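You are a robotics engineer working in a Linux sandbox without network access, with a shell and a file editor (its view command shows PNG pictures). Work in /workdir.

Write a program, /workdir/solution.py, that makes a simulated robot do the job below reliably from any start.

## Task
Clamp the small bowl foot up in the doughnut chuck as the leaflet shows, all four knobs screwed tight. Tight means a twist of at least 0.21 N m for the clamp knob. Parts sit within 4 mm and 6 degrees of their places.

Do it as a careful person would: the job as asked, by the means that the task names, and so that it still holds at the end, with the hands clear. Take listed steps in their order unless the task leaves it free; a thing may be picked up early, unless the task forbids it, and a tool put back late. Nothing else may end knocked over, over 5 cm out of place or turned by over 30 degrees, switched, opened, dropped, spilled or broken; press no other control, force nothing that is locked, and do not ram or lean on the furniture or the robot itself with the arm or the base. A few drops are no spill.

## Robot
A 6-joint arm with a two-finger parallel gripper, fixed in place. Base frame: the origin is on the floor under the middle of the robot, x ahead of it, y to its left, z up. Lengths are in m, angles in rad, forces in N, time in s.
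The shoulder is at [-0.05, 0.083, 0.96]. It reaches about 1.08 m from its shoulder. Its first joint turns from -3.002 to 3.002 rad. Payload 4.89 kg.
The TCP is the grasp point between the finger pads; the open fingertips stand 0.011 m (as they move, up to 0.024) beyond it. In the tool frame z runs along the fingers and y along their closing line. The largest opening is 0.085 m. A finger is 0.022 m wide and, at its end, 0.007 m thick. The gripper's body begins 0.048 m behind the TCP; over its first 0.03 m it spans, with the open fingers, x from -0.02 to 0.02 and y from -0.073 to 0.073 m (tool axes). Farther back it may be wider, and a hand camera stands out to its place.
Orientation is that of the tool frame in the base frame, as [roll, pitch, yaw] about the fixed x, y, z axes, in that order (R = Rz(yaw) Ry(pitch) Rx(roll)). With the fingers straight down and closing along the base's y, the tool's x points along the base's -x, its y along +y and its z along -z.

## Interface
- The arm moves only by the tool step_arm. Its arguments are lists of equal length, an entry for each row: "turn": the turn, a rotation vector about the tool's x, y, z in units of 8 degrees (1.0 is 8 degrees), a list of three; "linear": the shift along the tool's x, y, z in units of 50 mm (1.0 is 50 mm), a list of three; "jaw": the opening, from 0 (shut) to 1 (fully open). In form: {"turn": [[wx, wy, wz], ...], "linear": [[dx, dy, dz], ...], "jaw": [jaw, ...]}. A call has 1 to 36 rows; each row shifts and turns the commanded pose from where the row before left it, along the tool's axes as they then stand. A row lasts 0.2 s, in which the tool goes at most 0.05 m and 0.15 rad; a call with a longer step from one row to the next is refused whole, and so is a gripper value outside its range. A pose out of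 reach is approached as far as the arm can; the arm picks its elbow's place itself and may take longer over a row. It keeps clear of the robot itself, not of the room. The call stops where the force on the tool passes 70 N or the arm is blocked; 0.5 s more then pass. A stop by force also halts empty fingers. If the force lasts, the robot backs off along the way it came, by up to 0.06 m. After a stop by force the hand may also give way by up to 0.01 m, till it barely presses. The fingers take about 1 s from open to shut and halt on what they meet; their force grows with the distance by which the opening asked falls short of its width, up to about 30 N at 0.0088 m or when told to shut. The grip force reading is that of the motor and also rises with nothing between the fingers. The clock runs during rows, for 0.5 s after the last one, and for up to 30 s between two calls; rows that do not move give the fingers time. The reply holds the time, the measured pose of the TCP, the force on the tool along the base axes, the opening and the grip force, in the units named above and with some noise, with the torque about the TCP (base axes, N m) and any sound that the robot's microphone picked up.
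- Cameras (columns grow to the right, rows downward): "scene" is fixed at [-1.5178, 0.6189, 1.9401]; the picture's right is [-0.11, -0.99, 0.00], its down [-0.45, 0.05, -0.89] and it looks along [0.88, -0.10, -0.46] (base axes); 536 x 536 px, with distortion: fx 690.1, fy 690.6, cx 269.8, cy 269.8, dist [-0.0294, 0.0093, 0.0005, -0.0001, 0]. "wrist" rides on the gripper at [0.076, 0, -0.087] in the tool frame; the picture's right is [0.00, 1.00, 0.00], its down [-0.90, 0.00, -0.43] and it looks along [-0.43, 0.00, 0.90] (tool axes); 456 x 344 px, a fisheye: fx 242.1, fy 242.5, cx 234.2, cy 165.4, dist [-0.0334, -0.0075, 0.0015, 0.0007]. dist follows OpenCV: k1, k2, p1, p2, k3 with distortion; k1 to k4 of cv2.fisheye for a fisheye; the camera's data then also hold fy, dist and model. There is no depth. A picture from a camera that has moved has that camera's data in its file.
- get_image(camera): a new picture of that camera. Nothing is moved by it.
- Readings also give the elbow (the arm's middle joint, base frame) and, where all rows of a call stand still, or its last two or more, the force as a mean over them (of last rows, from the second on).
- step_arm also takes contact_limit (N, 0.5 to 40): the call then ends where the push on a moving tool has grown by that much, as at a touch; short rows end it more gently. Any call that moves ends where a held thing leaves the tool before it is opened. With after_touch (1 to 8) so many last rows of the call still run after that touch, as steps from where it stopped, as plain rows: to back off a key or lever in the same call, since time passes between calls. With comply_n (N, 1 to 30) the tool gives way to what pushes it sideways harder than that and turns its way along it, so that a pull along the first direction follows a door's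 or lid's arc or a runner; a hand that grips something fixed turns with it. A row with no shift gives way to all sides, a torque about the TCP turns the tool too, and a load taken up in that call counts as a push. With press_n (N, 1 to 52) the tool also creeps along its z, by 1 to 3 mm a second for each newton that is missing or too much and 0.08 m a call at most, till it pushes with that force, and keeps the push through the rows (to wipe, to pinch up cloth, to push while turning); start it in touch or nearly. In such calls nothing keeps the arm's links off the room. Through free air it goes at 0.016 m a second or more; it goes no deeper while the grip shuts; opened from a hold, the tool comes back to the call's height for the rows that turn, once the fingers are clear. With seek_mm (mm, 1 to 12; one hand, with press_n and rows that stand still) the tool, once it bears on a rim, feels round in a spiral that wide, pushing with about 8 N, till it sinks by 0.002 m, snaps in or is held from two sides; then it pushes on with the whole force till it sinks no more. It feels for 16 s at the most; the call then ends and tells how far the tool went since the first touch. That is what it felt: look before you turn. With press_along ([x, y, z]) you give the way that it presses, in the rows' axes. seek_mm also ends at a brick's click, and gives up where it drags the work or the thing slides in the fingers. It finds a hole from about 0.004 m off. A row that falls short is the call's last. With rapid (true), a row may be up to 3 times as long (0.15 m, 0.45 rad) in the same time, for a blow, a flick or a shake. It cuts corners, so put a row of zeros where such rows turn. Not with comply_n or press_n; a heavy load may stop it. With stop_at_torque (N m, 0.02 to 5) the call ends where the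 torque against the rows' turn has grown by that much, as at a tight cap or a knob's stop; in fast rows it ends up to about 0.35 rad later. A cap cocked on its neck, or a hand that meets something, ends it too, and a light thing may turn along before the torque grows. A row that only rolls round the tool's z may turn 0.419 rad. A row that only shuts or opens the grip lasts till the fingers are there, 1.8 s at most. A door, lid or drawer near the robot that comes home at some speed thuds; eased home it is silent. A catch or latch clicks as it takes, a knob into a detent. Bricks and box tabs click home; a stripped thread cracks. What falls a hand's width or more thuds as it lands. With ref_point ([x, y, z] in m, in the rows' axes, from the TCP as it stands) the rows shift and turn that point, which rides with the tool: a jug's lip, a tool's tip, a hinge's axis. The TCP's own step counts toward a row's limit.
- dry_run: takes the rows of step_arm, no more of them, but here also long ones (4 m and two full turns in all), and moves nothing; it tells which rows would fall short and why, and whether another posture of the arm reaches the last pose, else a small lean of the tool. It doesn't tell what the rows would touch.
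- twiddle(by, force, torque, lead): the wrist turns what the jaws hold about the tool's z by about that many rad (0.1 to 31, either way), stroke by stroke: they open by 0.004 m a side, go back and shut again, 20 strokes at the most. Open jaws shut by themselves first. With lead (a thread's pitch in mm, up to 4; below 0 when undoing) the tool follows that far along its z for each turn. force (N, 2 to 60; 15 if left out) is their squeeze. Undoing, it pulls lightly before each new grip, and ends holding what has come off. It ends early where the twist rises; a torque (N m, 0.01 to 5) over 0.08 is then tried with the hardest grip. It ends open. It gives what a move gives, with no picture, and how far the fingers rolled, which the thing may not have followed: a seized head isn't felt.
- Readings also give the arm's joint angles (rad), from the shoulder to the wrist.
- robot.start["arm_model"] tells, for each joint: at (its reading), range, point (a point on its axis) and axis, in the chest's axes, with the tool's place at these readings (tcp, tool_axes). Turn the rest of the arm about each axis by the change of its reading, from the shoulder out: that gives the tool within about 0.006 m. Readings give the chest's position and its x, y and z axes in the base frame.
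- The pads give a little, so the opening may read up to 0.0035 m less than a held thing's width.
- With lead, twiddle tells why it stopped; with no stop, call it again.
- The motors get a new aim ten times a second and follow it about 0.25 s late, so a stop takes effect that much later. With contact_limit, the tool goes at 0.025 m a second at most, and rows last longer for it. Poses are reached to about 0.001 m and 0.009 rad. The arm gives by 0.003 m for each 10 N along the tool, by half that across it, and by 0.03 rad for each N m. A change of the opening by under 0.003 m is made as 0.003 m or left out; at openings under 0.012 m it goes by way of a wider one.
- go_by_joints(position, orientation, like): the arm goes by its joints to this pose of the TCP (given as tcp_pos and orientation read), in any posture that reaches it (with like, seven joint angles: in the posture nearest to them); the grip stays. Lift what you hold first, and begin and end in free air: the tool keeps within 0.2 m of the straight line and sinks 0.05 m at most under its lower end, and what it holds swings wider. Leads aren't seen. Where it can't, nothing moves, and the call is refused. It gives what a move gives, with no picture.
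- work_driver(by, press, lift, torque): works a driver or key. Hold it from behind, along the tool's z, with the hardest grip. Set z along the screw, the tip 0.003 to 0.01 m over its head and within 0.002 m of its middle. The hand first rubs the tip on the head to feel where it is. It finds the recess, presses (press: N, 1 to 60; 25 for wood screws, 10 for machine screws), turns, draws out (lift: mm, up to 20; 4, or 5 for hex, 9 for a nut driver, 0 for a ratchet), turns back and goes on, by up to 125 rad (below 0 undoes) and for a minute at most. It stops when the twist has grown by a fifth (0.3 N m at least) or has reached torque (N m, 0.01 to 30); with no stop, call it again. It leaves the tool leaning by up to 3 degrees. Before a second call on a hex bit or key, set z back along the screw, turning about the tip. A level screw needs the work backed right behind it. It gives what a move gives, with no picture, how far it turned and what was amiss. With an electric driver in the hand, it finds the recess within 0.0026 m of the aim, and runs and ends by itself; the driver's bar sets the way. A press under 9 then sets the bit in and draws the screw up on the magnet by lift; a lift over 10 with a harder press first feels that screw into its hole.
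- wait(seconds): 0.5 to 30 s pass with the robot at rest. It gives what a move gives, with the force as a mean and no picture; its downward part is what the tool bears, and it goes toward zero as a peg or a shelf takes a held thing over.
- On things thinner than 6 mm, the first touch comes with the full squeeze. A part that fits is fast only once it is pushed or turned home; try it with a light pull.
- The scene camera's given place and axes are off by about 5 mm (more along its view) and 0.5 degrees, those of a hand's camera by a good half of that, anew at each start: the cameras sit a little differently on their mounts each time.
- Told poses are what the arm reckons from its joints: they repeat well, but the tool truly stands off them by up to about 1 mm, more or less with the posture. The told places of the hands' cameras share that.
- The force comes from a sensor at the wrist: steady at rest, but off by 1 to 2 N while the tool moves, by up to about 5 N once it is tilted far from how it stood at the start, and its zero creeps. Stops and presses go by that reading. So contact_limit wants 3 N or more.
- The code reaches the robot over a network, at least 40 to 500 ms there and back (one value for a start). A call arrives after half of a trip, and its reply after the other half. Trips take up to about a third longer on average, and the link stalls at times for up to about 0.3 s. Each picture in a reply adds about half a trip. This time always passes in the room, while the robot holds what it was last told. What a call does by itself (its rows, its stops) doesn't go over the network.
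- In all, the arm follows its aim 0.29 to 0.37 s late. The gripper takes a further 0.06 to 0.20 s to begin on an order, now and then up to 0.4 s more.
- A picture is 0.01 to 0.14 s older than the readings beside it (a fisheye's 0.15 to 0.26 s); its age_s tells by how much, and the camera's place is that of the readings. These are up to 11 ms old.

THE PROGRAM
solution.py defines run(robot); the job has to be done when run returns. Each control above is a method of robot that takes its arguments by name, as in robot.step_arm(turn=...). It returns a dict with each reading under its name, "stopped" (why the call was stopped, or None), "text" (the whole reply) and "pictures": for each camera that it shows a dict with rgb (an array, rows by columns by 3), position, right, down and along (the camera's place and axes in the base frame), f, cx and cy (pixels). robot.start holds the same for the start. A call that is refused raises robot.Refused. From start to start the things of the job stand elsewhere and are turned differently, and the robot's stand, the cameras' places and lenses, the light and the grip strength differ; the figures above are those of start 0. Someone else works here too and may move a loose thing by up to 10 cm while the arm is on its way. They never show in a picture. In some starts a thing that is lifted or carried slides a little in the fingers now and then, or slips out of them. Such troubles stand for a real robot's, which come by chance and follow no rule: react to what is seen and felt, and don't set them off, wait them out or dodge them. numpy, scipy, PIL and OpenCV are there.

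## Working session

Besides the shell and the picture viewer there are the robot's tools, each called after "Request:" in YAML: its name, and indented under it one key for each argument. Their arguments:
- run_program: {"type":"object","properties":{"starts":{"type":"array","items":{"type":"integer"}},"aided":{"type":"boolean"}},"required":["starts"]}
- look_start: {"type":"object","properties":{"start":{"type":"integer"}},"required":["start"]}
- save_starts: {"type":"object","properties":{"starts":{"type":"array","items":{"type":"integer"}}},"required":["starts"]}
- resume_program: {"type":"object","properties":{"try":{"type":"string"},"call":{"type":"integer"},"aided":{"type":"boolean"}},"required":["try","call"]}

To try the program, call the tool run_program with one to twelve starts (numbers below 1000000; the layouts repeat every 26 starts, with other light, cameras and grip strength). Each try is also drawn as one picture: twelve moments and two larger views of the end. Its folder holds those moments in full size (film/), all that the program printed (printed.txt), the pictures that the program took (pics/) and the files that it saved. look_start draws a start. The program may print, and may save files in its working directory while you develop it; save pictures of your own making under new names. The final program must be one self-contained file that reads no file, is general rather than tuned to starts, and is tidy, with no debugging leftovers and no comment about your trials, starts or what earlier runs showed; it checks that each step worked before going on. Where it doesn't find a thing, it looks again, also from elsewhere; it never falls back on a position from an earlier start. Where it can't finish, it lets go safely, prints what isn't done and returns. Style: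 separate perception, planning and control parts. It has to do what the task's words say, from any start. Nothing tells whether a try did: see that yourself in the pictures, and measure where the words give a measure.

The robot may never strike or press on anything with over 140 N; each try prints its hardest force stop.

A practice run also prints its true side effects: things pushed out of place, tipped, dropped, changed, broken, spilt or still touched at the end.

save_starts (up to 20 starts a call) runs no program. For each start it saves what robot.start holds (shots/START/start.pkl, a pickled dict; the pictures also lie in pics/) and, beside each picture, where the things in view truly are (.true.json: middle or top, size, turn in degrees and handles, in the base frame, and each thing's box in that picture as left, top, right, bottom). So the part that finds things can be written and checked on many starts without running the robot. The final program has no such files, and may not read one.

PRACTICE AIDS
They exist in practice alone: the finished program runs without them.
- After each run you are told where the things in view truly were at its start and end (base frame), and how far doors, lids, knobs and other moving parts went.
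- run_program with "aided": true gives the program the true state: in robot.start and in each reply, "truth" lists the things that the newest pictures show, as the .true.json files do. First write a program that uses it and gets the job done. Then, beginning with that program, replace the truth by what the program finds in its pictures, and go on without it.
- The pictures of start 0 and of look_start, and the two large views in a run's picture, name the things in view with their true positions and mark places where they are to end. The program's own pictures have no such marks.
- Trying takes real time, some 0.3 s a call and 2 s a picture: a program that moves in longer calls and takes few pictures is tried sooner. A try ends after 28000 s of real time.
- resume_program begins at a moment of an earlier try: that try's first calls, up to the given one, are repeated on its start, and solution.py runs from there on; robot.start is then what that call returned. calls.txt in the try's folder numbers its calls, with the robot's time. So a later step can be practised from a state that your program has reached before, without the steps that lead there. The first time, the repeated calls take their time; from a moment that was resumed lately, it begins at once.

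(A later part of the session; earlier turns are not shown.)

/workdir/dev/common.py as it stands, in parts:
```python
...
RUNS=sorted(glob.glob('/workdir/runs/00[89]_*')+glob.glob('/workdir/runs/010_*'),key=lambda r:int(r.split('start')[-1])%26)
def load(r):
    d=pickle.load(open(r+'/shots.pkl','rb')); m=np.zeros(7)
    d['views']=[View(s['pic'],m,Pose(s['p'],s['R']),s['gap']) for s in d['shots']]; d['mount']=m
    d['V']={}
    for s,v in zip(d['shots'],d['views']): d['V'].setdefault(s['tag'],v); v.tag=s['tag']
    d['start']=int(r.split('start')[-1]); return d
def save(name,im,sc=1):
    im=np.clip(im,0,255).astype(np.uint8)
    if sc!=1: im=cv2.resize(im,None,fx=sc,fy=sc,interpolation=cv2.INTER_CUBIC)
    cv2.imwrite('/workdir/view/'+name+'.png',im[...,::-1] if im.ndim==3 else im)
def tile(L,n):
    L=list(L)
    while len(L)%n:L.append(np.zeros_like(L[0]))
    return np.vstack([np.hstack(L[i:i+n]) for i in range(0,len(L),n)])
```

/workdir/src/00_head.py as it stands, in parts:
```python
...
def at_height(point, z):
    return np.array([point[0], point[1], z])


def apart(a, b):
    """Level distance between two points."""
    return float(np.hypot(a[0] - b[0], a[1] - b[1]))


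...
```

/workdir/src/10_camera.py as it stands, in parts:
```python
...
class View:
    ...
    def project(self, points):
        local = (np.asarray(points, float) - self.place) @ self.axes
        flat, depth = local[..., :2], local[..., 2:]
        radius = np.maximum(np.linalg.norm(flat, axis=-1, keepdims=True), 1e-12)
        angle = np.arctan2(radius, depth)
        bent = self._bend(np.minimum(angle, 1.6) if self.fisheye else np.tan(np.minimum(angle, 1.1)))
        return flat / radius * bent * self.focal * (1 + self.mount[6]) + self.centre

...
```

```bash
cd /workdir; ls; ls src dev; wc -l src/*.py
```

```text
dev
pics
runs
shots
solution.py
src
start0
view
dev:
build.py
collect.py
common.py
geom.py
lib0.py
m2.py
mont.py
t1.py
t2.py

src:
00_head.py
05_dims.py
10_camera.py
12_bench.py
14_edges.py
30_kin.py
40_arm.py
   83 src/00_head.py
    3 src/05_dims.py
  129 src/10_camera.py
   69 src/12_bench.py
   67 src/14_edges.py
   62 src/30_kin.py
   52 src/40_arm.py
  465 total
```

```bash
cd /workdir; cat src/00_head.py src/05_dims.py src/10_camera.py src/12_bench.py
```

```text
"""Clamp the small bowl, foot up, in the doughnut chuck.

The leaflet's order: centring block, rim pad, bowl, cork collar, four stop
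sleeves, clamp ring, four clamp knobs.

The file has four parts: perception (pictures to places), planning (places to
poses and paths), control (poses to calls of the robot) and the job itself.
Lengths are in metres, angles in radians, forces in newtons.
"""
from dataclasses import dataclass, field

import cv2
import numpy as np
from scipy import ndimage
from scipy.optimize import least_squares
from scipy.spatial.transform import Rotation

UP = np.array([0.0, 0.0, 1.0])
BENCH_Z = 0.74


class Trouble(Exception):
    """A step did not work; the message says what was seen or felt."""


def unit(vector):
    return vector / np.maximum(np.linalg.norm(vector, axis=-1, keepdims=True), 1e-12)


def wrap(angle, period=2 * np.pi):
    return (angle + period / 2) % period - period / 2


def heading(angle):
    """Level unit vector (or vectors) at this angle from the base's x."""
    return np.stack([np.cos(angle), np.sin(angle), np.zeros_like(angle)], -1)


def bearing(vector):
    return np.arctan2(vector[1], vector[0])


def at_height(point, z):
    return np.array([point[0], point[1], z])


def apart(a, b):
    """Level distance between two points."""
    return float(np.hypot(a[0] - b[0], a[1] - b[1]))


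def turn(rotation_vector):
    return Rotation.from_rotvec(rotation_vector).as_matrix()


def turn_vector(matrix):
    return Rotation.from_matrix(matrix).as_rotvec()


@dataclass
class Pose:
    """Place and axes of the tool in the base frame."""
    p: np.ndarray
    R: np.ndarray

    @staticmethod
    def hand(p, yaw, lean=0.0):
        """Fingers down, camera facing `yaw`; `lean` swings the fingertips that way."""
        down = np.diag([-1.0, 1.0, -1.0])
        return Pose(np.array(p, float), turn(UP * yaw) @ down @ turn([0, -lean, 0]))

    @property
    def yaw(self):
        return bearing(self.R[:, 1]) - np.pi / 2

    def shifted(self, shift):
        return Pose(self.p + shift, self.R)

    def to_base(self, points):
        return self.p + np.asarray(points) @ self.R.T

    def to_tool(self, points):
        return (np.asarray(points) - self.p) @ self.R


CHUCK_RADIUS, CHUCK_TOP = 0.100, 0.058


# ------------------------------------------------------------------ perception

def finger_reach(gap):
    """How far the fingertips stand beyond the TCP; they swing on parallel links."""
    return np.sqrt(0.0572 ** 2 - (gap / 2 - 0.0049) ** 2) - 0.0318


def hand_boxes(gap):
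    """The gripper as boxes (low corner, high corner) in the tool frame."""
    tip, half = finger_reach(gap), gap / 2
    boxes = [((-0.020, -0.045, -0.080), (0.020, 0.045, -0.050))]
    for x, y0, y1, z0, z1 in ((0.011, half, half + 0.007, tip - 0.018, tip),
                              (0.011, half, half + 0.013, tip - 0.038, tip - 0.018),
                              (0.014, half - 0.002, half + 0.028, tip - 0.050, tip - 0.038),
                              (0.020, half - 0.012, half + 0.031, -0.080, tip - 0.050)):
        boxes += [((-x, y0, z0), (x, y1, z1)), ((-x, -y1, z0), (x, -y0, z1))]
    return np.array(boxes)


def tint(rgb):
    """Log red/green, log blue/green and log green: a colour cast only shifts these."""
    logs = np.log(np.maximum(rgb, 0) + 4.0)
    return np.stack([logs[..., 0] - logs[..., 1], logs[..., 2] - logs[..., 1], logs[..., 1]], -1)


class View:
    """A picture with its camera; `mount` corrects the camera's told place, axes and scale."""

    def __init__(self, picture, mount=None, tool=None, gap=None):
        self.rgb = picture["rgb"].astype(np.float32)
        self.mount = np.zeros(7) if mount is None else mount
        self.tool, self.gap = tool, gap
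        self.told_place = np.array(picture["position"], float)
        axes = np.array([picture["right"], picture["down"], picture["along"]], float)
        self.told_axes = Rotation.from_matrix(axes.T).as_matrix()
        self.focal = np.array([picture["f"], picture["fy"]], float)
        self.centre = np.array([picture["cx"], picture["cy"]], float)
        self.dist = np.array(picture["dist"], float)
        self.fisheye = picture["model"] == "fisheye"
        self.usable = self._usable_pixels()

    @property
    def place(self):
        return self.told_place + self.told_axes @ self.mount[:3]

    @property
    def axes(self):
        return self.told_axes @ turn(self.mount[3:6])

    def _usable_pixels(self):
        """1 where a pixel shows the room, 0 on the picture's border and on the gripper."""
        height, width = self.rgb.shape[:2]
        usable = np.zeros((height, width), np.float32)
        usable[2:-2, 2:-2] = 1
        if self.tool is None:
            return usable
        spots = np.moveaxis(np.mgrid[0:width:2, 0:height:2], 0, -1) + 0.5
        hidden = np.linalg.norm(spots - self.centre, axis=-1) > self.focal[0]
        eye, rays = self.tool.to_tool(self.place), self.rays(spots) @ self.tool.R + 1e-12
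        margin = 0.0015 if self.mount.any() else 0.004
        for low, high in hand_boxes(self.gap):
            near, far = (low - margin - eye) / rays, (high + margin - eye) / rays
            hidden |= np.minimum(near, far).max(-1) < np.maximum(near, far).min(-1)
        return usable * ~np.kron(hidden.T, np.ones((2, 2), bool))[:height, :width]

    def _bend(self, value):
        """The lens's distortion of an angle (fisheye) or a slope (plain lens)."""
        k = self.dist
        return value * np.polyval([k[3], k[2], k[1], k[0], 1] if self.fisheye else [k[4], k[1], k[0], 1], value ** 2)

    def rays(self, spots):
        flat = (np.asarray(spots, float) - self.centre) / (self.focal * (1 + self.mount[6]))
        bent = np.maximum(np.linalg.norm(flat, axis=-1, keepdims=True), 1e-9)
        straight = bent
        for _ in range(5):
            straight = straight * bent / self._bend(straight)
        angle = straight if self.fisheye else np.arctan(straight)
        return np.concatenate([flat / bent * np.sin(angle), np.cos(angle)], -1) @ self.axes.T

    def project(self, points):
        local = (np.asarray(points, float) - self.place) @ self.axes
        flat, depth = local[..., :2], local[..., 2:]
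        radius = np.maximum(np.linalg.norm(flat, axis=-1, keepdims=True), 1e-12)
        angle = np.arctan2(radius, depth)
        bent = self._bend(np.minimum(angle, 1.6) if self.fisheye else np.tan(np.minimum(angle, 1.1)))
        return flat / radius * bent * self.focal * (1 + self.mount[6]) + self.centre

    def pixels(self, spots):
        """Colours at picture positions, and whether each is a usable one."""
        flat = spots.reshape(-1, 2).astype(np.float32)
        count = len(flat)
        grid = np.resize(flat, (-(-count // 1024), 1024, 2))
        colours = cv2.remap(self.rgb, grid, None, cv2.INTER_LINEAR).reshape(-1, 3)[:count]
        seen = cv2.remap(self.usable, grid, None, cv2.INTER_LINEAR).reshape(-1)[:count] > 0.99
        return colours.reshape(*spots.shape[:-1], 3), seen.reshape(spots.shape[:-1])

    def sample(self, points):
        return self.pixels(self.project(points))


class Grid:
    """Level square cells round a point; the first index runs along `yaw`."""

    def __init__(self, middle, half_length, half_width, cell, yaw=0.0):
        self.middle, self.cell = at_height(middle, 0.0), cell
        self.axes = heading(np.array([yaw, yaw + np.pi / 2]))
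        self.half = np.round(np.array([half_length, half_width]) / cell).astype(int)
        self.shape = tuple(2 * self.half + 1)

    def point(self, index, z):
        return self.middle + (np.asarray(index) - self.half) * self.cell @ self.axes + z * UP

    def points(self, z):
        return self.point(np.moveaxis(np.indices(self.shape), 0, -1), z)

    def index(self, points):
        return (np.asarray(points) - self.middle) @ self.axes.T / self.cell + self.half

    def ring_mean(self, values, inner, outer):
        """For each cell, the mean of `values` over a ring round it (a disc for inner <= 0)."""
        size = int(outer / self.cell) + 1
        radius = np.hypot(*np.mgrid[-size:size + 1, -size:size + 1])
        kernel = np.clip(outer / self.cell - radius + 0.5, 0, 1)
        if inner > 0:
            kernel *= np.clip(radius - inner / self.cell + 0.5, 0, 1)
        return cv2.filter2D(values.astype(np.float32), -1, (kernel / kernel.sum()).astype(np.float32),
                            borderType=cv2.BORDER_CONSTANT)


# Tints of the materials, as differences from the bench's green.
WOOD = np.array([0.225, -0.21, 0.35])
RUBBER = np.array([-0.24, 0.37, -0.17])
CORK = np.array([0.36, -0.34, 0.19])
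CHERRY = np.array([0.49, -0.31, -0.15])
RED = np.array([1.0, 0.06, -0.5])


def likeness(shade, material, spread, darkest=-0.6):
    """0 to 1: how well tints (as differences from the bench's) match a material."""
    miss = np.sum((shade[..., :2] - material[:2]) ** 2, -1)
    return np.exp(-miss / (2 * spread ** 2)) * (shade[..., 2] > material[2] + darkest)


def bench_tint(view):
    """Tint of the bench top: the greenest large patch at bench height within the arm's reach."""
    points = Grid(np.zeros(3), 1.1, 1.1, 0.006).points(BENCH_Z)
    colours, seen = view.sample(points)
    tints = tint(cv2.blur(colours, (3, 3)))
    tints = tints[ndimage.binary_erosion(seen) & (tints[..., 2] > 3.7) & (tints[..., 1] < 0.05)
                  & (np.linalg.norm(points[..., :2], axis=-1) > 0.35)]
    if len(tints) < 500:
        return None
    warmth = tints[:, 0] + 0.5 * tints[:, 1]
    middle = np.median(tints[warmth <= np.percentile(warmth, 12)], 0)
    for _ in range(6):
        miss = np.linalg.norm(tints[:, :2] - middle[:2], axis=1)
        middle = np.median(tints[miss <= max(0.04, miss.min())], 0)
    return middle


def spot_chuck(view, bench):
    """Rough middle of the whole wooden disc that is the chuck, and a score from 0 to 1."""
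    grid = Grid(np.zeros(3), 1.15, 1.15, 0.005)
    points = grid.points(BENCH_Z + CHUCK_TOP)
    colours, seen = view.sample(points)
    wood = likeness(tint(cv2.blur(colours, (3, 3))) - bench, WOOD, 0.09) * seen
    score = (0.5 * grid.ring_mean(wood, 0.04, CHUCK_RADIUS) + 0.5 * grid.ring_mean(wood, 0, 0.035)
             - 0.7 * grid.ring_mean(wood, CHUCK_RADIUS + 0.005, CHUCK_RADIUS + 0.03))
    score[np.abs(np.linalg.norm(points[..., :2], axis=-1) - 0.7) > 0.35] = 0
    best = np.unravel_index(score.argmax(), score.shape)
    return points[best], float(score[best])


def bare_bench(view, bench, grid):
    """Cells in which a view shows bare bench, and the cells that it shows at all."""
    colours, seen = view.sample(grid.points(BENCH_Z))
    shade = tint(cv2.blur(colours, (3, 3))) - bench
    return seen & (np.linalg.norm(shade[..., :2], axis=-1) < 0.06) & (np.abs(shade[..., 2] + 0.25) < 0.6), seen


def largest_patch(mask):
    labels, count = ndimage.label(ndimage.binary_opening(mask, iterations=2))
    if count == 0:
        raise Trouble("no bench in view")
    return labels == 1 + np.bincount(labels.ravel())[1:].argmax()


def bench_facing(view, bench, chuck):
    """Yaw that looks straight across the bench: square to its edge on the robot's side."""
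    grid = Grid(chuck, 0.6, 0.6, 0.005)
    cells = np.argwhere(largest_patch(bare_bench(view, bench, grid)[0]))
    points = grid.point(cells, 0.0)
    yaws = bearing(chuck) + np.radians(np.arange(-50, 50, 0.5))
    depths = points @ heading(yaws).T
    fronts = np.percentile(depths, 0.2, axis=0)
    return yaws[np.argmax(np.sum(depths < fronts + 0.02, axis=0))]
```

```bash
cd /workdir; cat src/14_edges.py src/30_kin.py src/40_arm.py; cat dev/common.py dev/build.py dev/collect.py
```

```text
# Colour differences count for more than shading when an edge is sought.
OPPONENT = np.array([[1.0, -1.0, 0.0], [0.35, 0.35, -0.7], [0.12, 0.12, 0.12]])


@dataclass
class Edges:
    """Points of a model's outline (in its own frame) and the lines on which a view shows them."""
    view: View
    points: np.ndarray
    spots: np.ndarray
    normals: np.ndarray
    inside: np.ndarray
    outside: np.ndarray

    def only(self, keep):
        return Edges(self.view, self.points[keep], self.spots[keep], self.normals[keep],
                     self.inside[keep], self.outside[keep])

    def misses(self, frame):
        """Pixels by which the model, standing at `frame`, misses the edges."""
        return np.sum((self.view.project(frame.to_base(self.points)) - self.spots) * self.normals, -1)


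def find_edges(view, frame, points, tangents, outward, span, weights=OPPONENT, least=2.0):
    """The strongest edge within `span` pixels of each outline point of a model."""
    spots = view.project(frame.to_base(points))
    along = unit(view.project(frame.to_base(points + 1e-4 * tangents)) - spots)
    normals = along[:, ::-1] * [1, -1]
    normals *= np.sign(np.sum(normals * (view.project(frame.to_base(points + 1e-4 * outward)) - spots), -1))[:, None]
    offsets = np.arange(-span - 2.5, span + 2.6, 0.5)
    lines = spots[:, None] + offsets[:, None] * normals[:, None]
    colours, seen = view.pixels(lines + np.array([-0.7, 0, 0.7])[:, None, None, None] * along[:, None])
    colours = colours.mean(0)
    slope = np.linalg.norm(ndimage.gaussian_filter1d(colours @ weights.T, 1.4, axis=1, order=1), axis=-1) * 2
    peak = 5 + slope[:, 5:-5].argmax(1)
    rows = np.arange(len(points))
    before, top, after = (slope[rows, peak + step] for step in (-1, 0, 1))
    exact = offsets[peak] + 0.25 * (before - after) / np.minimum(before - 2 * top + after, -1e-6)
    edges = Edges(view, points, spots + exact[:, None] * normals, normals,
                  tint(colours[rows, peak - 5]), tint(colours[rows, peak + 5]))
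    return edges.only(seen.all((0, 2)) & (top >= np.maximum(before, after)) & (top > least))


def round_edges(view, frame, circles, span, hole=False, count=90, middle=np.zeros(3), **options):
    """Edges of a turned shape's silhouette, or of what shows through its hole; circles are (radius, height)."""
    outward = heading(np.arange(count) * 2 * np.pi / count)
    radius, height = np.array(circles, float).T
    eye = frame.to_tool(view.place) - middle
    reach = (radius[:, None] - outward @ eye) / (eye[2] - height)[:, None]
    pick = reach.argmin(0) if hole else reach.argmax(0)
    points = middle + outward * radius[pick, None] + UP * height[pick, None]
    return find_edges(view, frame, points, np.cross(UP, outward), -outward if hole else outward, span, **options)


def rod_edges(view, frame, foot, radius, heights, span, **options):
    """Edges of the two sides of an upright rod."""
    side = unit(np.cross(UP, frame.to_tool(view.place) - foot))
    outward = np.repeat([side, -side], len(heights), axis=0)
    points = foot + outward * radius + np.tile(heights, 2)[:, None] * UP
    return find_edges(view, frame, points, np.tile(UP, (len(points), 1)), outward, span, **options)


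def standing(place, yaw=0.0):
    """Frame of a thing that stands level."""
    return Pose(np.array(place, float), turn(UP * yaw))


# -------------------------------------------------------------------- planning

class Kinematics:
    """The arm's elbow-up posture for a tool pose, from the arm model that the robot gives."""

    def __init__(self, start):
        model = start["arm_model"]
        points = np.array(model["point"]) + start["chest position"]
        forward, left = heading(np.array([0, np.pi / 2]) + model["at"][0])
        plane = points @ np.array([forward, UP]).T
        self.shoulder = at_height(points[0], points[1, 2])
        self.upper_arm = np.linalg.norm(plane[3] - plane[1])
        self.forearm = np.linalg.norm(plane[4] - plane[3])
        self.forearm_side, self.wrist_side = (points[[4, 5]] - points[0]) @ left
        hand_axis, wrist_axis = np.array(model["axis"][6]), np.array(model["axis"][5])
        self.wrist_link = abs((points[6] - points[5]) @ wrist_axis)
        self.hand_link = (np.array(model["tcp"]) + start["chest position"] - points[5]) @ hand_axis
        self.elbow_range = (model["range"][3][0] + 0.25, model["range"][3][1] - 0.1)
        self.roll_limit = model["range"][6][1] - 0.06

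    def swing(self, pose):
        """Angle of the first joint."""
        out = pose.p - self.hand_link * pose.R[:, 2] - self.shoulder
        return bearing(out) - np.arcsin(min(self.wrist_side / np.hypot(out[0], out[1]), 1.0))

    def balls(self, pose):
        """Centres and radii of balls that cover forearm and wrist; None if out of reach."""
        hand_axis, swing = pose.R[:, 2], self.swing(pose)
        left = heading(swing + np.pi / 2)
        wrist_axis = np.cross(hand_axis, left)
        if np.linalg.norm(wrist_axis) < 0.35:
            return None
        wrist_axis = unit(wrist_axis)
        roll = np.arctan2(pose.R[:, 1] @ wrist_axis, pose.R[:, 1] @ np.cross(wrist_axis, hand_axis))
        outer = pose.p - self.hand_link * hand_axis
        middle = outer - self.wrist_link * wrist_axis
        inner = middle - (self.wrist_side - self.forearm_side) * left
        root = self.shoulder + self.forearm_side * left
        span = np.linalg.norm(inner - root)
        bend = (span ** 2 - self.upper_arm ** 2 - self.forearm ** 2) / (2 * self.upper_arm * self.forearm)
        if not np.cos(self.elbow_range[1]) < bend < np.cos(self.elbow_range[0]) or abs(roll) > self.roll_limit:
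            return None
        along = (span ** 2 + self.upper_arm ** 2 - self.forearm ** 2) / (2 * span)
        line = unit(inner - root)
        elbow = root + along * line + np.sqrt(self.upper_arm ** 2 - along ** 2) * np.cross(line, left)
        centres = [elbow, (elbow + inner) / 2, (elbow + 3 * inner) / 4, inner - 0.02 * left, middle, outer,
                   outer + 0.06 * hand_axis]
        return np.array(centres), np.array([0.08, 0.05, 0.05, 0.055, 0.06, 0.06, 0.048])

    def between(self, start, end, step=0.04, angle_step=0.13):
        """Poses on the straight way from start (left out) to end; the hand rolls the way its joint can."""
        swing = self.swing(start)
        first = swing + wrap(start.yaw - swing)
        swing += wrap(self.swing(end) - swing)
        spin = swing + wrap(end.yaw - swing) - first
        tilt = turn_vector((turn(UP * spin) @ start.R).T @ end.R)
        count = int(np.ceil(max(np.linalg.norm(end.p - start.p) / step,
                                (abs(spin) + np.linalg.norm(tilt)) / angle_step, 1)))
        return [Pose(start.p + part * (end.p - start.p), turn(UP * spin * part) @ start.R @ turn(tilt * part))
                for part in np.arange(1, count + 1) / count]


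# --------------------------------------------------------------------- control

class Arm:
    """Moves the tool through poses and keeps track of the pose last commanded."""

    OPEN = 0.085
    ROWS = 36

    def __init__(self, robot, kinematics):
        self.robot, self.kinematics = robot, kinematics
        self.mount = np.zeros(7)
        self._read(robot.start)
        self.aim, self.jaw = self.pose, min(self.gap / self.OPEN, 1.0)

    def _read(self, reply):
        self.pose = Pose(np.array(reply["tcp_pos"]), Rotation.from_euler("xyz", reply["orientation"]).as_matrix())
        self.force, self.moment = np.array(reply["ft_force"]), np.array(reply["moment"])
        self.gap, self.stopped, self.text = reply["finger_gap"], reply["stopped"], reply["text"]

    def _rows(self, poses, **options):
        turns, shifts, last = [], [], self.aim
        for pose in poses:
            turns.append((turn_vector(last.R.T @ pose.R) / np.radians(8)).tolist())
            shifts.append((last.to_tool(pose.p) / 0.05).tolist())
            last = pose
        self._read(self.robot.step_arm(turn=turns, linear=shifts, jaw=[self.jaw] * len(poses), **options))
        self.aim = last

    def _mend_aim(self):
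        """In free air the tool stands within one motor step of what was commanded."""
        shift, twist = self.pose.p - self.aim.p, turn_vector(self.pose.R @ self.aim.R.T)
        self.aim = Pose(self.pose.p - np.clip(shift, -0.0007, 0.0007),
                        turn(twist - np.clip(twist, -0.006, 0.006)) @ self.aim.R)

    def follow(self, poses):
        """Through these poses in free air, and at rest in the last."""
        poses = list(poses) + [poses[-1]] * 2
        for first in range(0, len(poses), self.ROWS):
            self._rows(poses[first:first + self.ROWS])
            if self.stopped:
                self.aim = self.pose
                raise Trouble(f"the arm was stopped: {self.stopped}")
        self._mend_aim()

    def move(self, pose, step=0.04):
        self.follow(self.kinematics.between(self.aim, pose, step))

    def look(self):
        picture = self.robot.get_image(camera="wrist")["pictures"]["wrist"]
        return View(picture, self.mount, self.pose, self.gap)
import sys,glob,pickle,json,time
sys.path.insert(0,'/workdir/dev')
import build
exec(compile(build.source(),'src','exec'),globals())
np.set_printoptions(precision=4,suppress=True,linewidth=200)
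RUNS=sorted(glob.glob('/workdir/runs/00[89]_*')+glob.glob('/workdir/runs/010_*'),key=lambda r:int(r.split('start')[-1])%26)
def load(r):
    d=pickle.load(open(r+'/shots.pkl','rb')); m=np.zeros(7)
    d['views']=[View(s['pic'],m,Pose(s['p'],s['R']),s['gap']) for s in d['shots']]; d['mount']=m
    d['V']={}
    for s,v in zip(d['shots'],d['views']): d['V'].setdefault(s['tag'],v); v.tag=s['tag']
    d['start']=int(r.split('start')[-1]); return d
def save(name,im,sc=1):
    im=np.clip(im,0,255).astype(np.uint8)
    if sc!=1: im=cv2.resize(im,None,fx=sc,fy=sc,interpolation=cv2.INTER_CUBIC)
    cv2.imwrite('/workdir/view/'+name+'.png',im[...,::-1] if im.ndim==3 else im)
def tile(L,n):
    L=list(L)
    while len(L)%n:L.append(np.zeros_like(L[0]))
    return np.vstack([np.hstack(L[i:i+n]) for i in range(0,len(L),n)])
import glob,sys
def source(extra=()):
    return ''.join(open(f).read() for f in sorted(glob.glob('/workdir/src/*.py'))+list(extra))
if __name__=='__main__':
    open('/workdir/solution.py','w').write(source(sys.argv[1:]))
import pickle
def run(robot):
    K=Kinematics(robot.start); a=Arm(robot,K); shots=[]
    def look(tag):
        d=robot.get_image(camera='wrist'); p=d['pictures']['wrist']
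        shots.append(dict(tag=tag,pic=p,p=a.pose.p,R=a.pose.R,gap=a.gap)); return View(p,a.mount,a.pose,a.gap)
    c=[]
    for v in (View(robot.start['pictures']['scene']),View(robot.start['pictures']['wrist'],a.mount,a.pose,a.gap)):
        b=bench_tint(v)
        if b is not None: c.append(spot_chuck(v,b))
    p,sc=max(c,key=lambda x:x[1]); yaw=bearing(p)
    a.move(Pose.hand(at_height(p-0.12*heading(yaw),1.1),yaw)); v=look('first'); b=bench_tint(v); p,sc=spot_chuck(v,b); yaw=bench_facing(v,b,p)
    print('chuck',p,sc,np.degrees(yaw),b)
    D,L=heading(yaw),heading(yaw+np.pi/2)
    def go(P,yw,tag,lean=0):
        for k in range(40):
            q=Pose.hand(P-0.01*k*heading(bearing(P)),yw,lean)
            if K.balls(q) is not None: break
        a.move(q); return look(tag)
    for i,(l,z) in enumerate([(-.22,1.0),(-0.02,1.0),(.18,1.0),(.38,1.0),(.58,1.0)]):
        go(at_height(p+l*L+0.0*D,z),yaw,'s%d'%i)
    go(at_height(p,1.06),yaw,'c0')
    for i,(dy,z,off) in enumerate([(-1.2,.96,.02),(0,.94,.03),(1.2,.96,.02),(2.4,1.0,0),(-2.4,1.0,0)]):
        go(at_height(p+off*heading(yaw+dy),z),yaw+dy,'c%d'%(i+1))
    go(at_height(p,1.0),yaw,'c6')
    for t in robot.start['truth']:
        P=np.array(t['centre']); n=t['name'].split()[-1]
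        if n in('block','pad','bowl','collar','ring','sleeve','knob') and (P-p)@L>-0.27 and (P-p)@D<0.12:
            go(at_height(P,0.93 if apart(P,p)<0.2 else 0.9),yaw,n)
    pickle.dump(dict(shots=shots,truth=robot.start['truth'],chuck=p,yaw=yaw),open('shots.pkl','wb'))
```

View /workdir/start0/pics/000_scene.png

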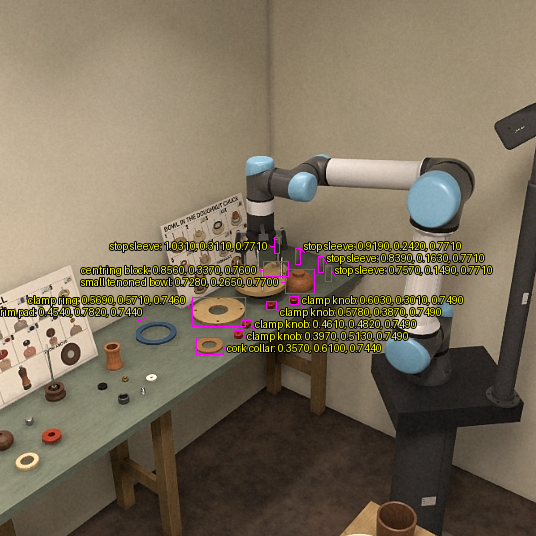

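```bash
cd /workdir; cat dev/t2.py; cat dev/m2.py; python3 dev/m2.py runs/008_start26 4 0.9 first s0 s1 s2 s3 s4 c0 c2 block bowl sleeve knob 2>&1 | tail -3; ls runs; python3 - <<'E'
import pickle
d=pickle.load(open('/workdir/runs/008_start26/shots.pkl','rb'))
for t in d['truth']: print(t)
E
```

```text
exec(open('/workdir/dev/common.py').read())
# free-dimension bundle adjustment on chuck, ring, pad, collar
def bundle(d,show=False,nm=7):
    T={t['name'].split()[-1]:np.array(t['centre']) for t in d['truth']}
    b=bench_tint(d['V']['first']); m=d['mount']
    O={'chuck':[d['chuck'][0],d['chuck'][1],.798,.1,0],'ring':[*T['ring'][:2],.752,.092,.035],'pad':[*T['pad'][:2],.748,.068,.05],'collar':[*T['collar'][:2],.748,.044,.023]}
    TH={'chuck':.018,'ring':.012,'pad':.008,'collar':.008}; M={'chuck':WOOD,'ring':WOOD,'pad':RUBBER,'collar':CORK}
    names=list(O); x=np.r_[m,np.ravel([O[k] for k in names])]
    for span in (9,4,2.5,2):
        E=[]
        for v in d['views']:
            for i,k in enumerate(names):
                q=x[7+5*i:12+5*i]; f=standing(q[:3])
                if np.linalg.norm(v.place-q[:3])>.42 or apart(v.place,q)>.22: continue
                for j,hole in ((3,False),(4,True)):
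                    if q[j]==0 or (k=='chuck' and hole): continue
                    e=round_edges(v,f,[(q[j],0),(q[j],-TH[k])],span,hole)
                    e=e.only((likeness(e.inside-b,M[k],.1)>.4)&(np.linalg.norm((e.outside-b)[:,:2],axis=1)<.1)&(e.points[:,2]==0))
                    if len(e.points)>5:E.append((i,j,q[j],e))
        def res(x):
            m[:]=x[:7]; r=[]
            for i,j,r0,e in E:
                q=x[7+5*i:12+5*i]; P=q[:3]+e.points*[q[j]/r0,q[j]/r0,1]
                r.append(np.sum((e.view.project(P)-e.spots)*e.normals,-1))
            return np.concatenate(r+[x[:6]/[.003,.003,.003,.006,.006,.006]*.3,[x[6]/(.01 if nm==7 else 1e-6)*.3,x[11]]])
        s=least_squares(res,x,loss='soft_l1',f_scale=.3,x_scale=1e-3); x=s.x; r=res(x)
    print(d['start'],'mount',np.round(x[:7]*1000,1),'rms %.2f med %.2f'%(r.std(),np.median(abs(r))),len(r))
    print('    chuck',np.round(x[7:11]*1000,1),*[f"{k} {np.round((x[7+5*i:12+5*i]-[*T[k][:2],.74,0,0])*1000,1)}" for i,k in enumerate(names) if i])
    if show:
        for i,j,r0,e in E:
            if i==0:
                q=x[7:12]; s=least_squares(lambda u:np.sum((e.view.project(q[:3]+u+e.points*[q[j]/r0,q[j]/r0,1])-e.spots)*e.normals,-1),np.zeros(3),loss='soft_l1',f_scale=.3,x_scale=1e-3)
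                if len(e.points)>40: print('      ',e.view.tag,len(e.points),np.round(s.x*1000,2),'%.2f'%s.fun.std())
    return x
if __name__=='__main__':
    for i,r in enumerate(RUNS[:5]): bundle(load(r),i<2)
import pickle,cv2,sys,numpy as np
d=pickle.load(open(sys.argv[1]+'/shots.pkl','rb')); S=d['shots'] if isinstance(d,dict) else d
sel=sys.argv[4:]
L=[]
for i,s in enumerate(S):
    if not sel or s['tag'] in sel or str(i) in sel:
        im=np.ascontiguousarray(s['pic']['rgb'][::-1,::-1,::-1]); sc=float(sys.argv[3])
        im=cv2.resize(im,None,fx=sc,fy=sc,interpolation=cv2.INTER_CUBIC if sc>1 else cv2.INTER_AREA); cv2.putText(im,'%d %s'%(i,s['tag']),(5,15),0,.5,(0,255,255),1); L.append(im)
n=int(sys.argv[2])
while len(L)%n:L.append(np.zeros_like(L[0]))
cv2.imwrite('view/a.png',np.vstack([np.hstack(L[i:i+n]) for i in range(0,len(L),n)]))
    d=pickle.load(open(sys.argv[1]+'/shots.pkl','rb')); S=d['shots'] if isinstance(d,dict) else d
                  ~~~~^^^^^^^^^^^^^^^^^^^^^^^^^^^^^^^
FileNotFoundError: [Errno 2] No such file or directory: 'runs/008_start26/shots.pkl'
002_start1
004_start7
005_start7
006_start7
007_start7
008_start16
008_start9
009_start26
009_start27
009_start28
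009_start29
009_start30
009_start31
009_start32
009_start33
009_start34
009_start36
009_start37
009_start38
010_start39
010_start40
010_start41
010_start43
010_start44
010_start45
010_start46
010_start47
010_start48
010_start49
010_start50
010_start51Traceback (most recent call last):
  File "<stdin>", line 2, in <module>
FileNotFoundError: [Errno 2] No such file or directory: '/workdir/runs/008_start26/shots.pkl'
```

```bash
cd /workdir; python3 dev/m2.py runs/009_start26 4 0.9 first s0 s1 s2 s3 s4 c0 c2 block bowl sleeve knob 2>&1 | tail -3; python3 - <<'E'
import pickle
d=pickle.load(open('/workdir/runs/009_start26/shots.pkl','rb'))
for t in d['truth']: print(t)
E
```

```text
{'name': 'centring block', 'centre': [0.856, 0.337, 0.76], 'size': [0.096, 0.096, 0.04], 'yaw': -49.0, 'tilt': 0, 'foot_top_z': [0.74, 0.78]}
{'name': 'rim pad', 'centre': [0.454, 0.782, 0.744], 'size': [0.136, 0.136, 0.008], 'yaw': 20.0, 'tilt': 0, 'foot_top_z': [0.74, 0.748]}
{'name': 'small tenoned bowl', 'centre': [0.728, 0.265, 0.77], 'size': [0.112, 0.112, 0.06], 'yaw': -58.0, 'tilt': 0, 'foot_top_z': [0.74, 0.8]}
{'name': 'cork collar', 'centre': [0.357, 0.61, 0.744], 'size': [0.088, 0.088, 0.008], 'yaw': -126.0, 'tilt': 0, 'foot_top_z': [0.74, 0.748]}
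{'name': 'clamp ring', 'centre': [0.569, 0.571, 0.746], 'size': [0.184, 0.184, 0.012], 'yaw': 41.0, 'tilt': 0, 'foot_top_z': [0.74, 0.752]}
{'name': 'stop sleeve', 'centre': [0.919, 0.242, 0.771], 'size': [0.019, 0.019, 0.062], 'yaw': -139.0, 'tilt': 0, 'foot_top_z': [0.74, 0.802]}
{'name': 'stop sleeve', 'centre': [0.757, 0.149, 0.771], 'size': [0.019, 0.019, 0.062], 'yaw': -5.0, 'tilt': 0, 'foot_top_z': [0.74, 0.802]}
{'name': 'stop sleeve', 'centre': [1.031, 0.311, 0.771], 'size': [0.019, 0.019, 0.062], 'yaw': -166.0, 'tilt': 0, 'foot_top_z': [0.74, 0.802]}
{'name': 'stop sleeve', 'centre': [0.839, 0.163, 0.771], 'size': [0.019, 0.019, 0.062], 'yaw': -42.0, 'tilt': 0, 'foot_top_z': [0.74, 0.802]}
{'name': 'clamp knob', 'centre': [0.603, 0.301, 0.749], 'size': [0.032, 0.032, 0.018], 'yaw': -152.0, 'tilt': 0, 'foot_top_z': [0.74, 0.758]}
{'name': 'clamp knob', 'centre': [0.578, 0.387, 0.749], 'size': [0.032, 0.032, 0.018], 'yaw': 165.0, 'tilt': 0, 'foot_top_z': [0.74, 0.758]}
{'name': 'clamp knob', 'centre': [0.461, 0.482, 0.749], 'size': [0.032, 0.032, 0.018], 'yaw': 101.0, 'tilt': 0, 'foot_top_z': [0.74, 0.758]}
{'name': 'clamp knob', 'centre': [0.397, 0.513, 0.749], 'size': [0.032, 0.032, 0.018], 'yaw': -158.0, 'tilt': 0, 'foot_top_z': [0.74, 0.758]}
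```

View /workdir/view/a.png

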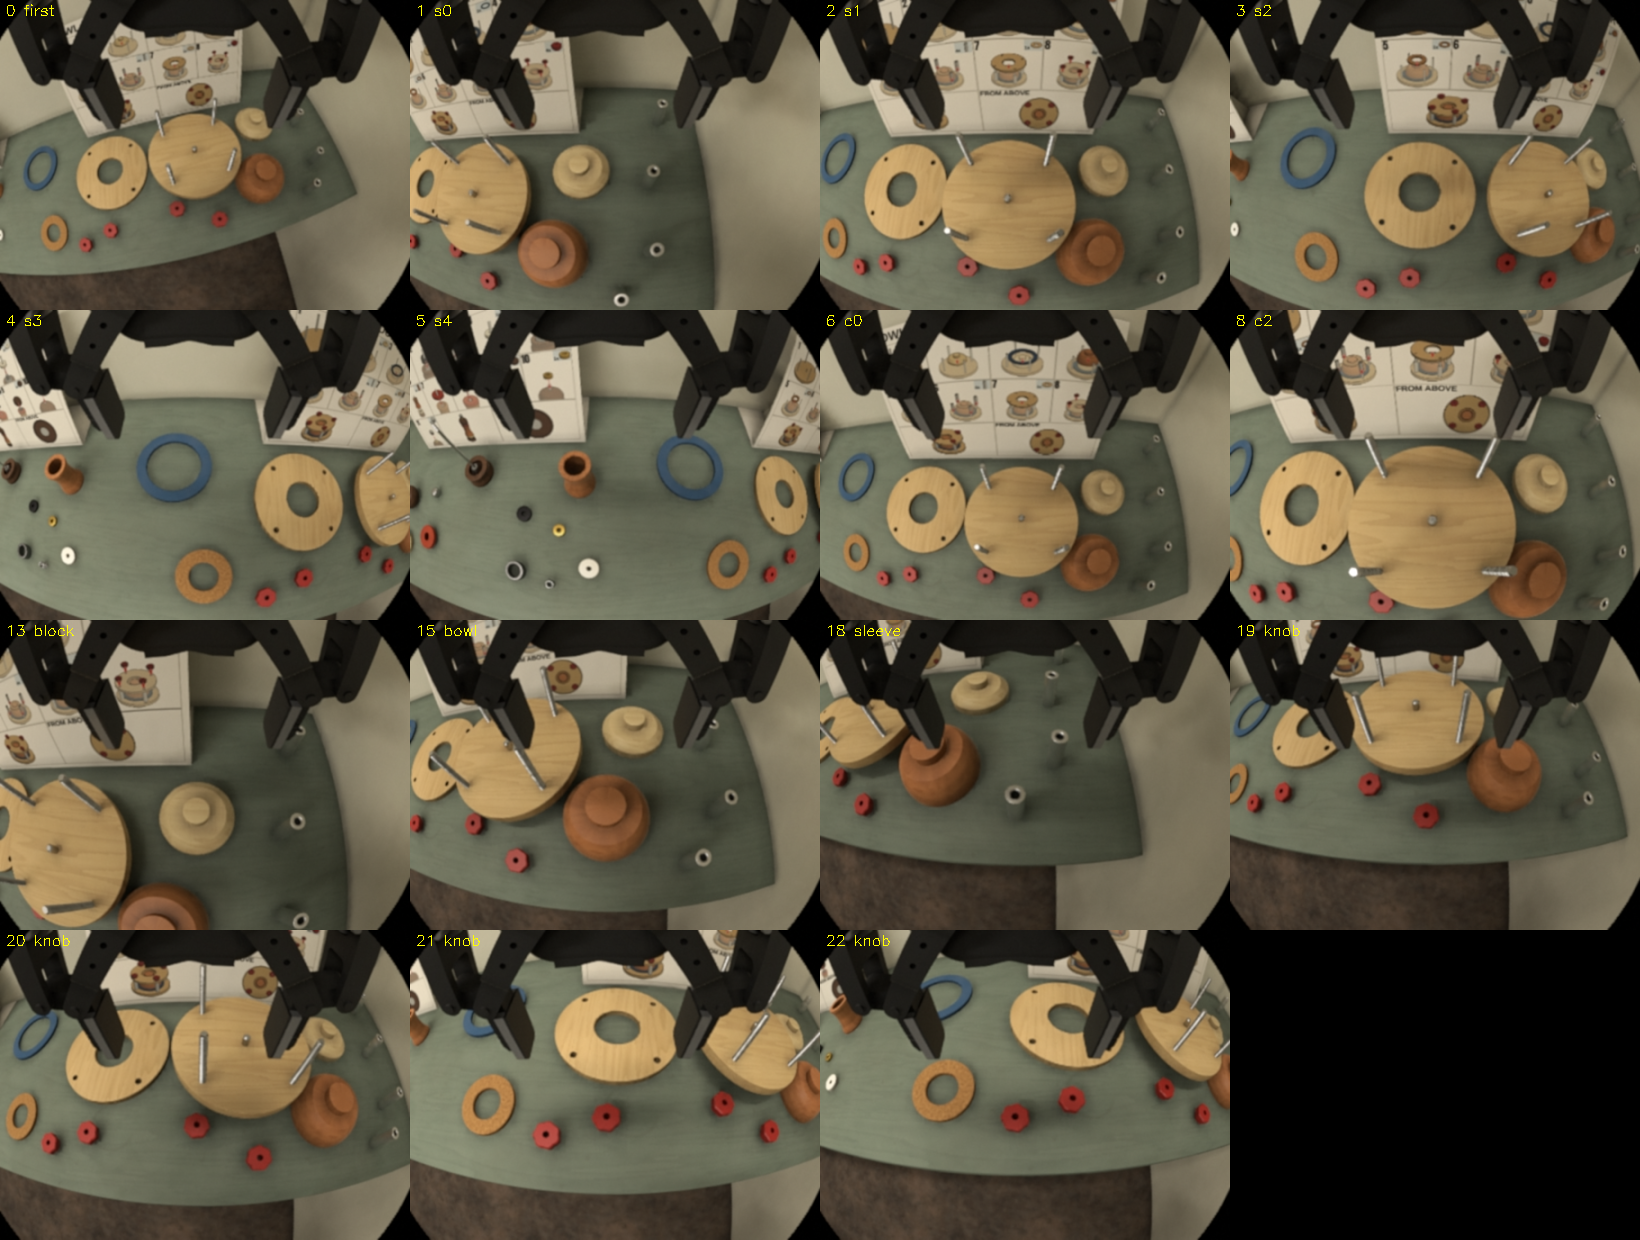

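```bash
cd /workdir; cat > dev/t3.py <<'E'
exec(open('/workdir/dev/common.py').read())
def crop(v,P,h=40,sc=5):
    c=v.project(P); M=np.array([[-sc,0,sc*(c[0]+h)],[0,-sc,sc*(c[1]+h)]],float)
    return cv2.warpAffine(v.rgb,M,(2*h*sc,2*h*sc),flags=cv2.INTER_CUBIC)
L=[]
for r in [RUNS[0],RUNS[3],RUNS[6]]:
    d=load(r); T={t['name'].split()[-1]:np.array(t['centre']) for t in d['truth']}
    v=d['V']['c2']; 
    L.append(crop(v,at_height(d['chuck'],.82),100,2))
    for n in ('block','bowl'):
        L.append(crop(d['V'].get(n,d['V']['s0']),T[n],66,3)[:396,:396]); L[-1]=cv2.resize(L[-1],(400,400))
    v=[v for v in d['views'] if v.tag=='knob'][0]
    k=min([np.array(t['centre']) for t in d['truth'] if 'knob' in t['name']],key=lambda p:apart(p,v.tool.p))
    L.append(crop(v,k,25,8))
save('a',tile(L,4))
E
python3 dev/t3.py
```

```text
(no output)
```

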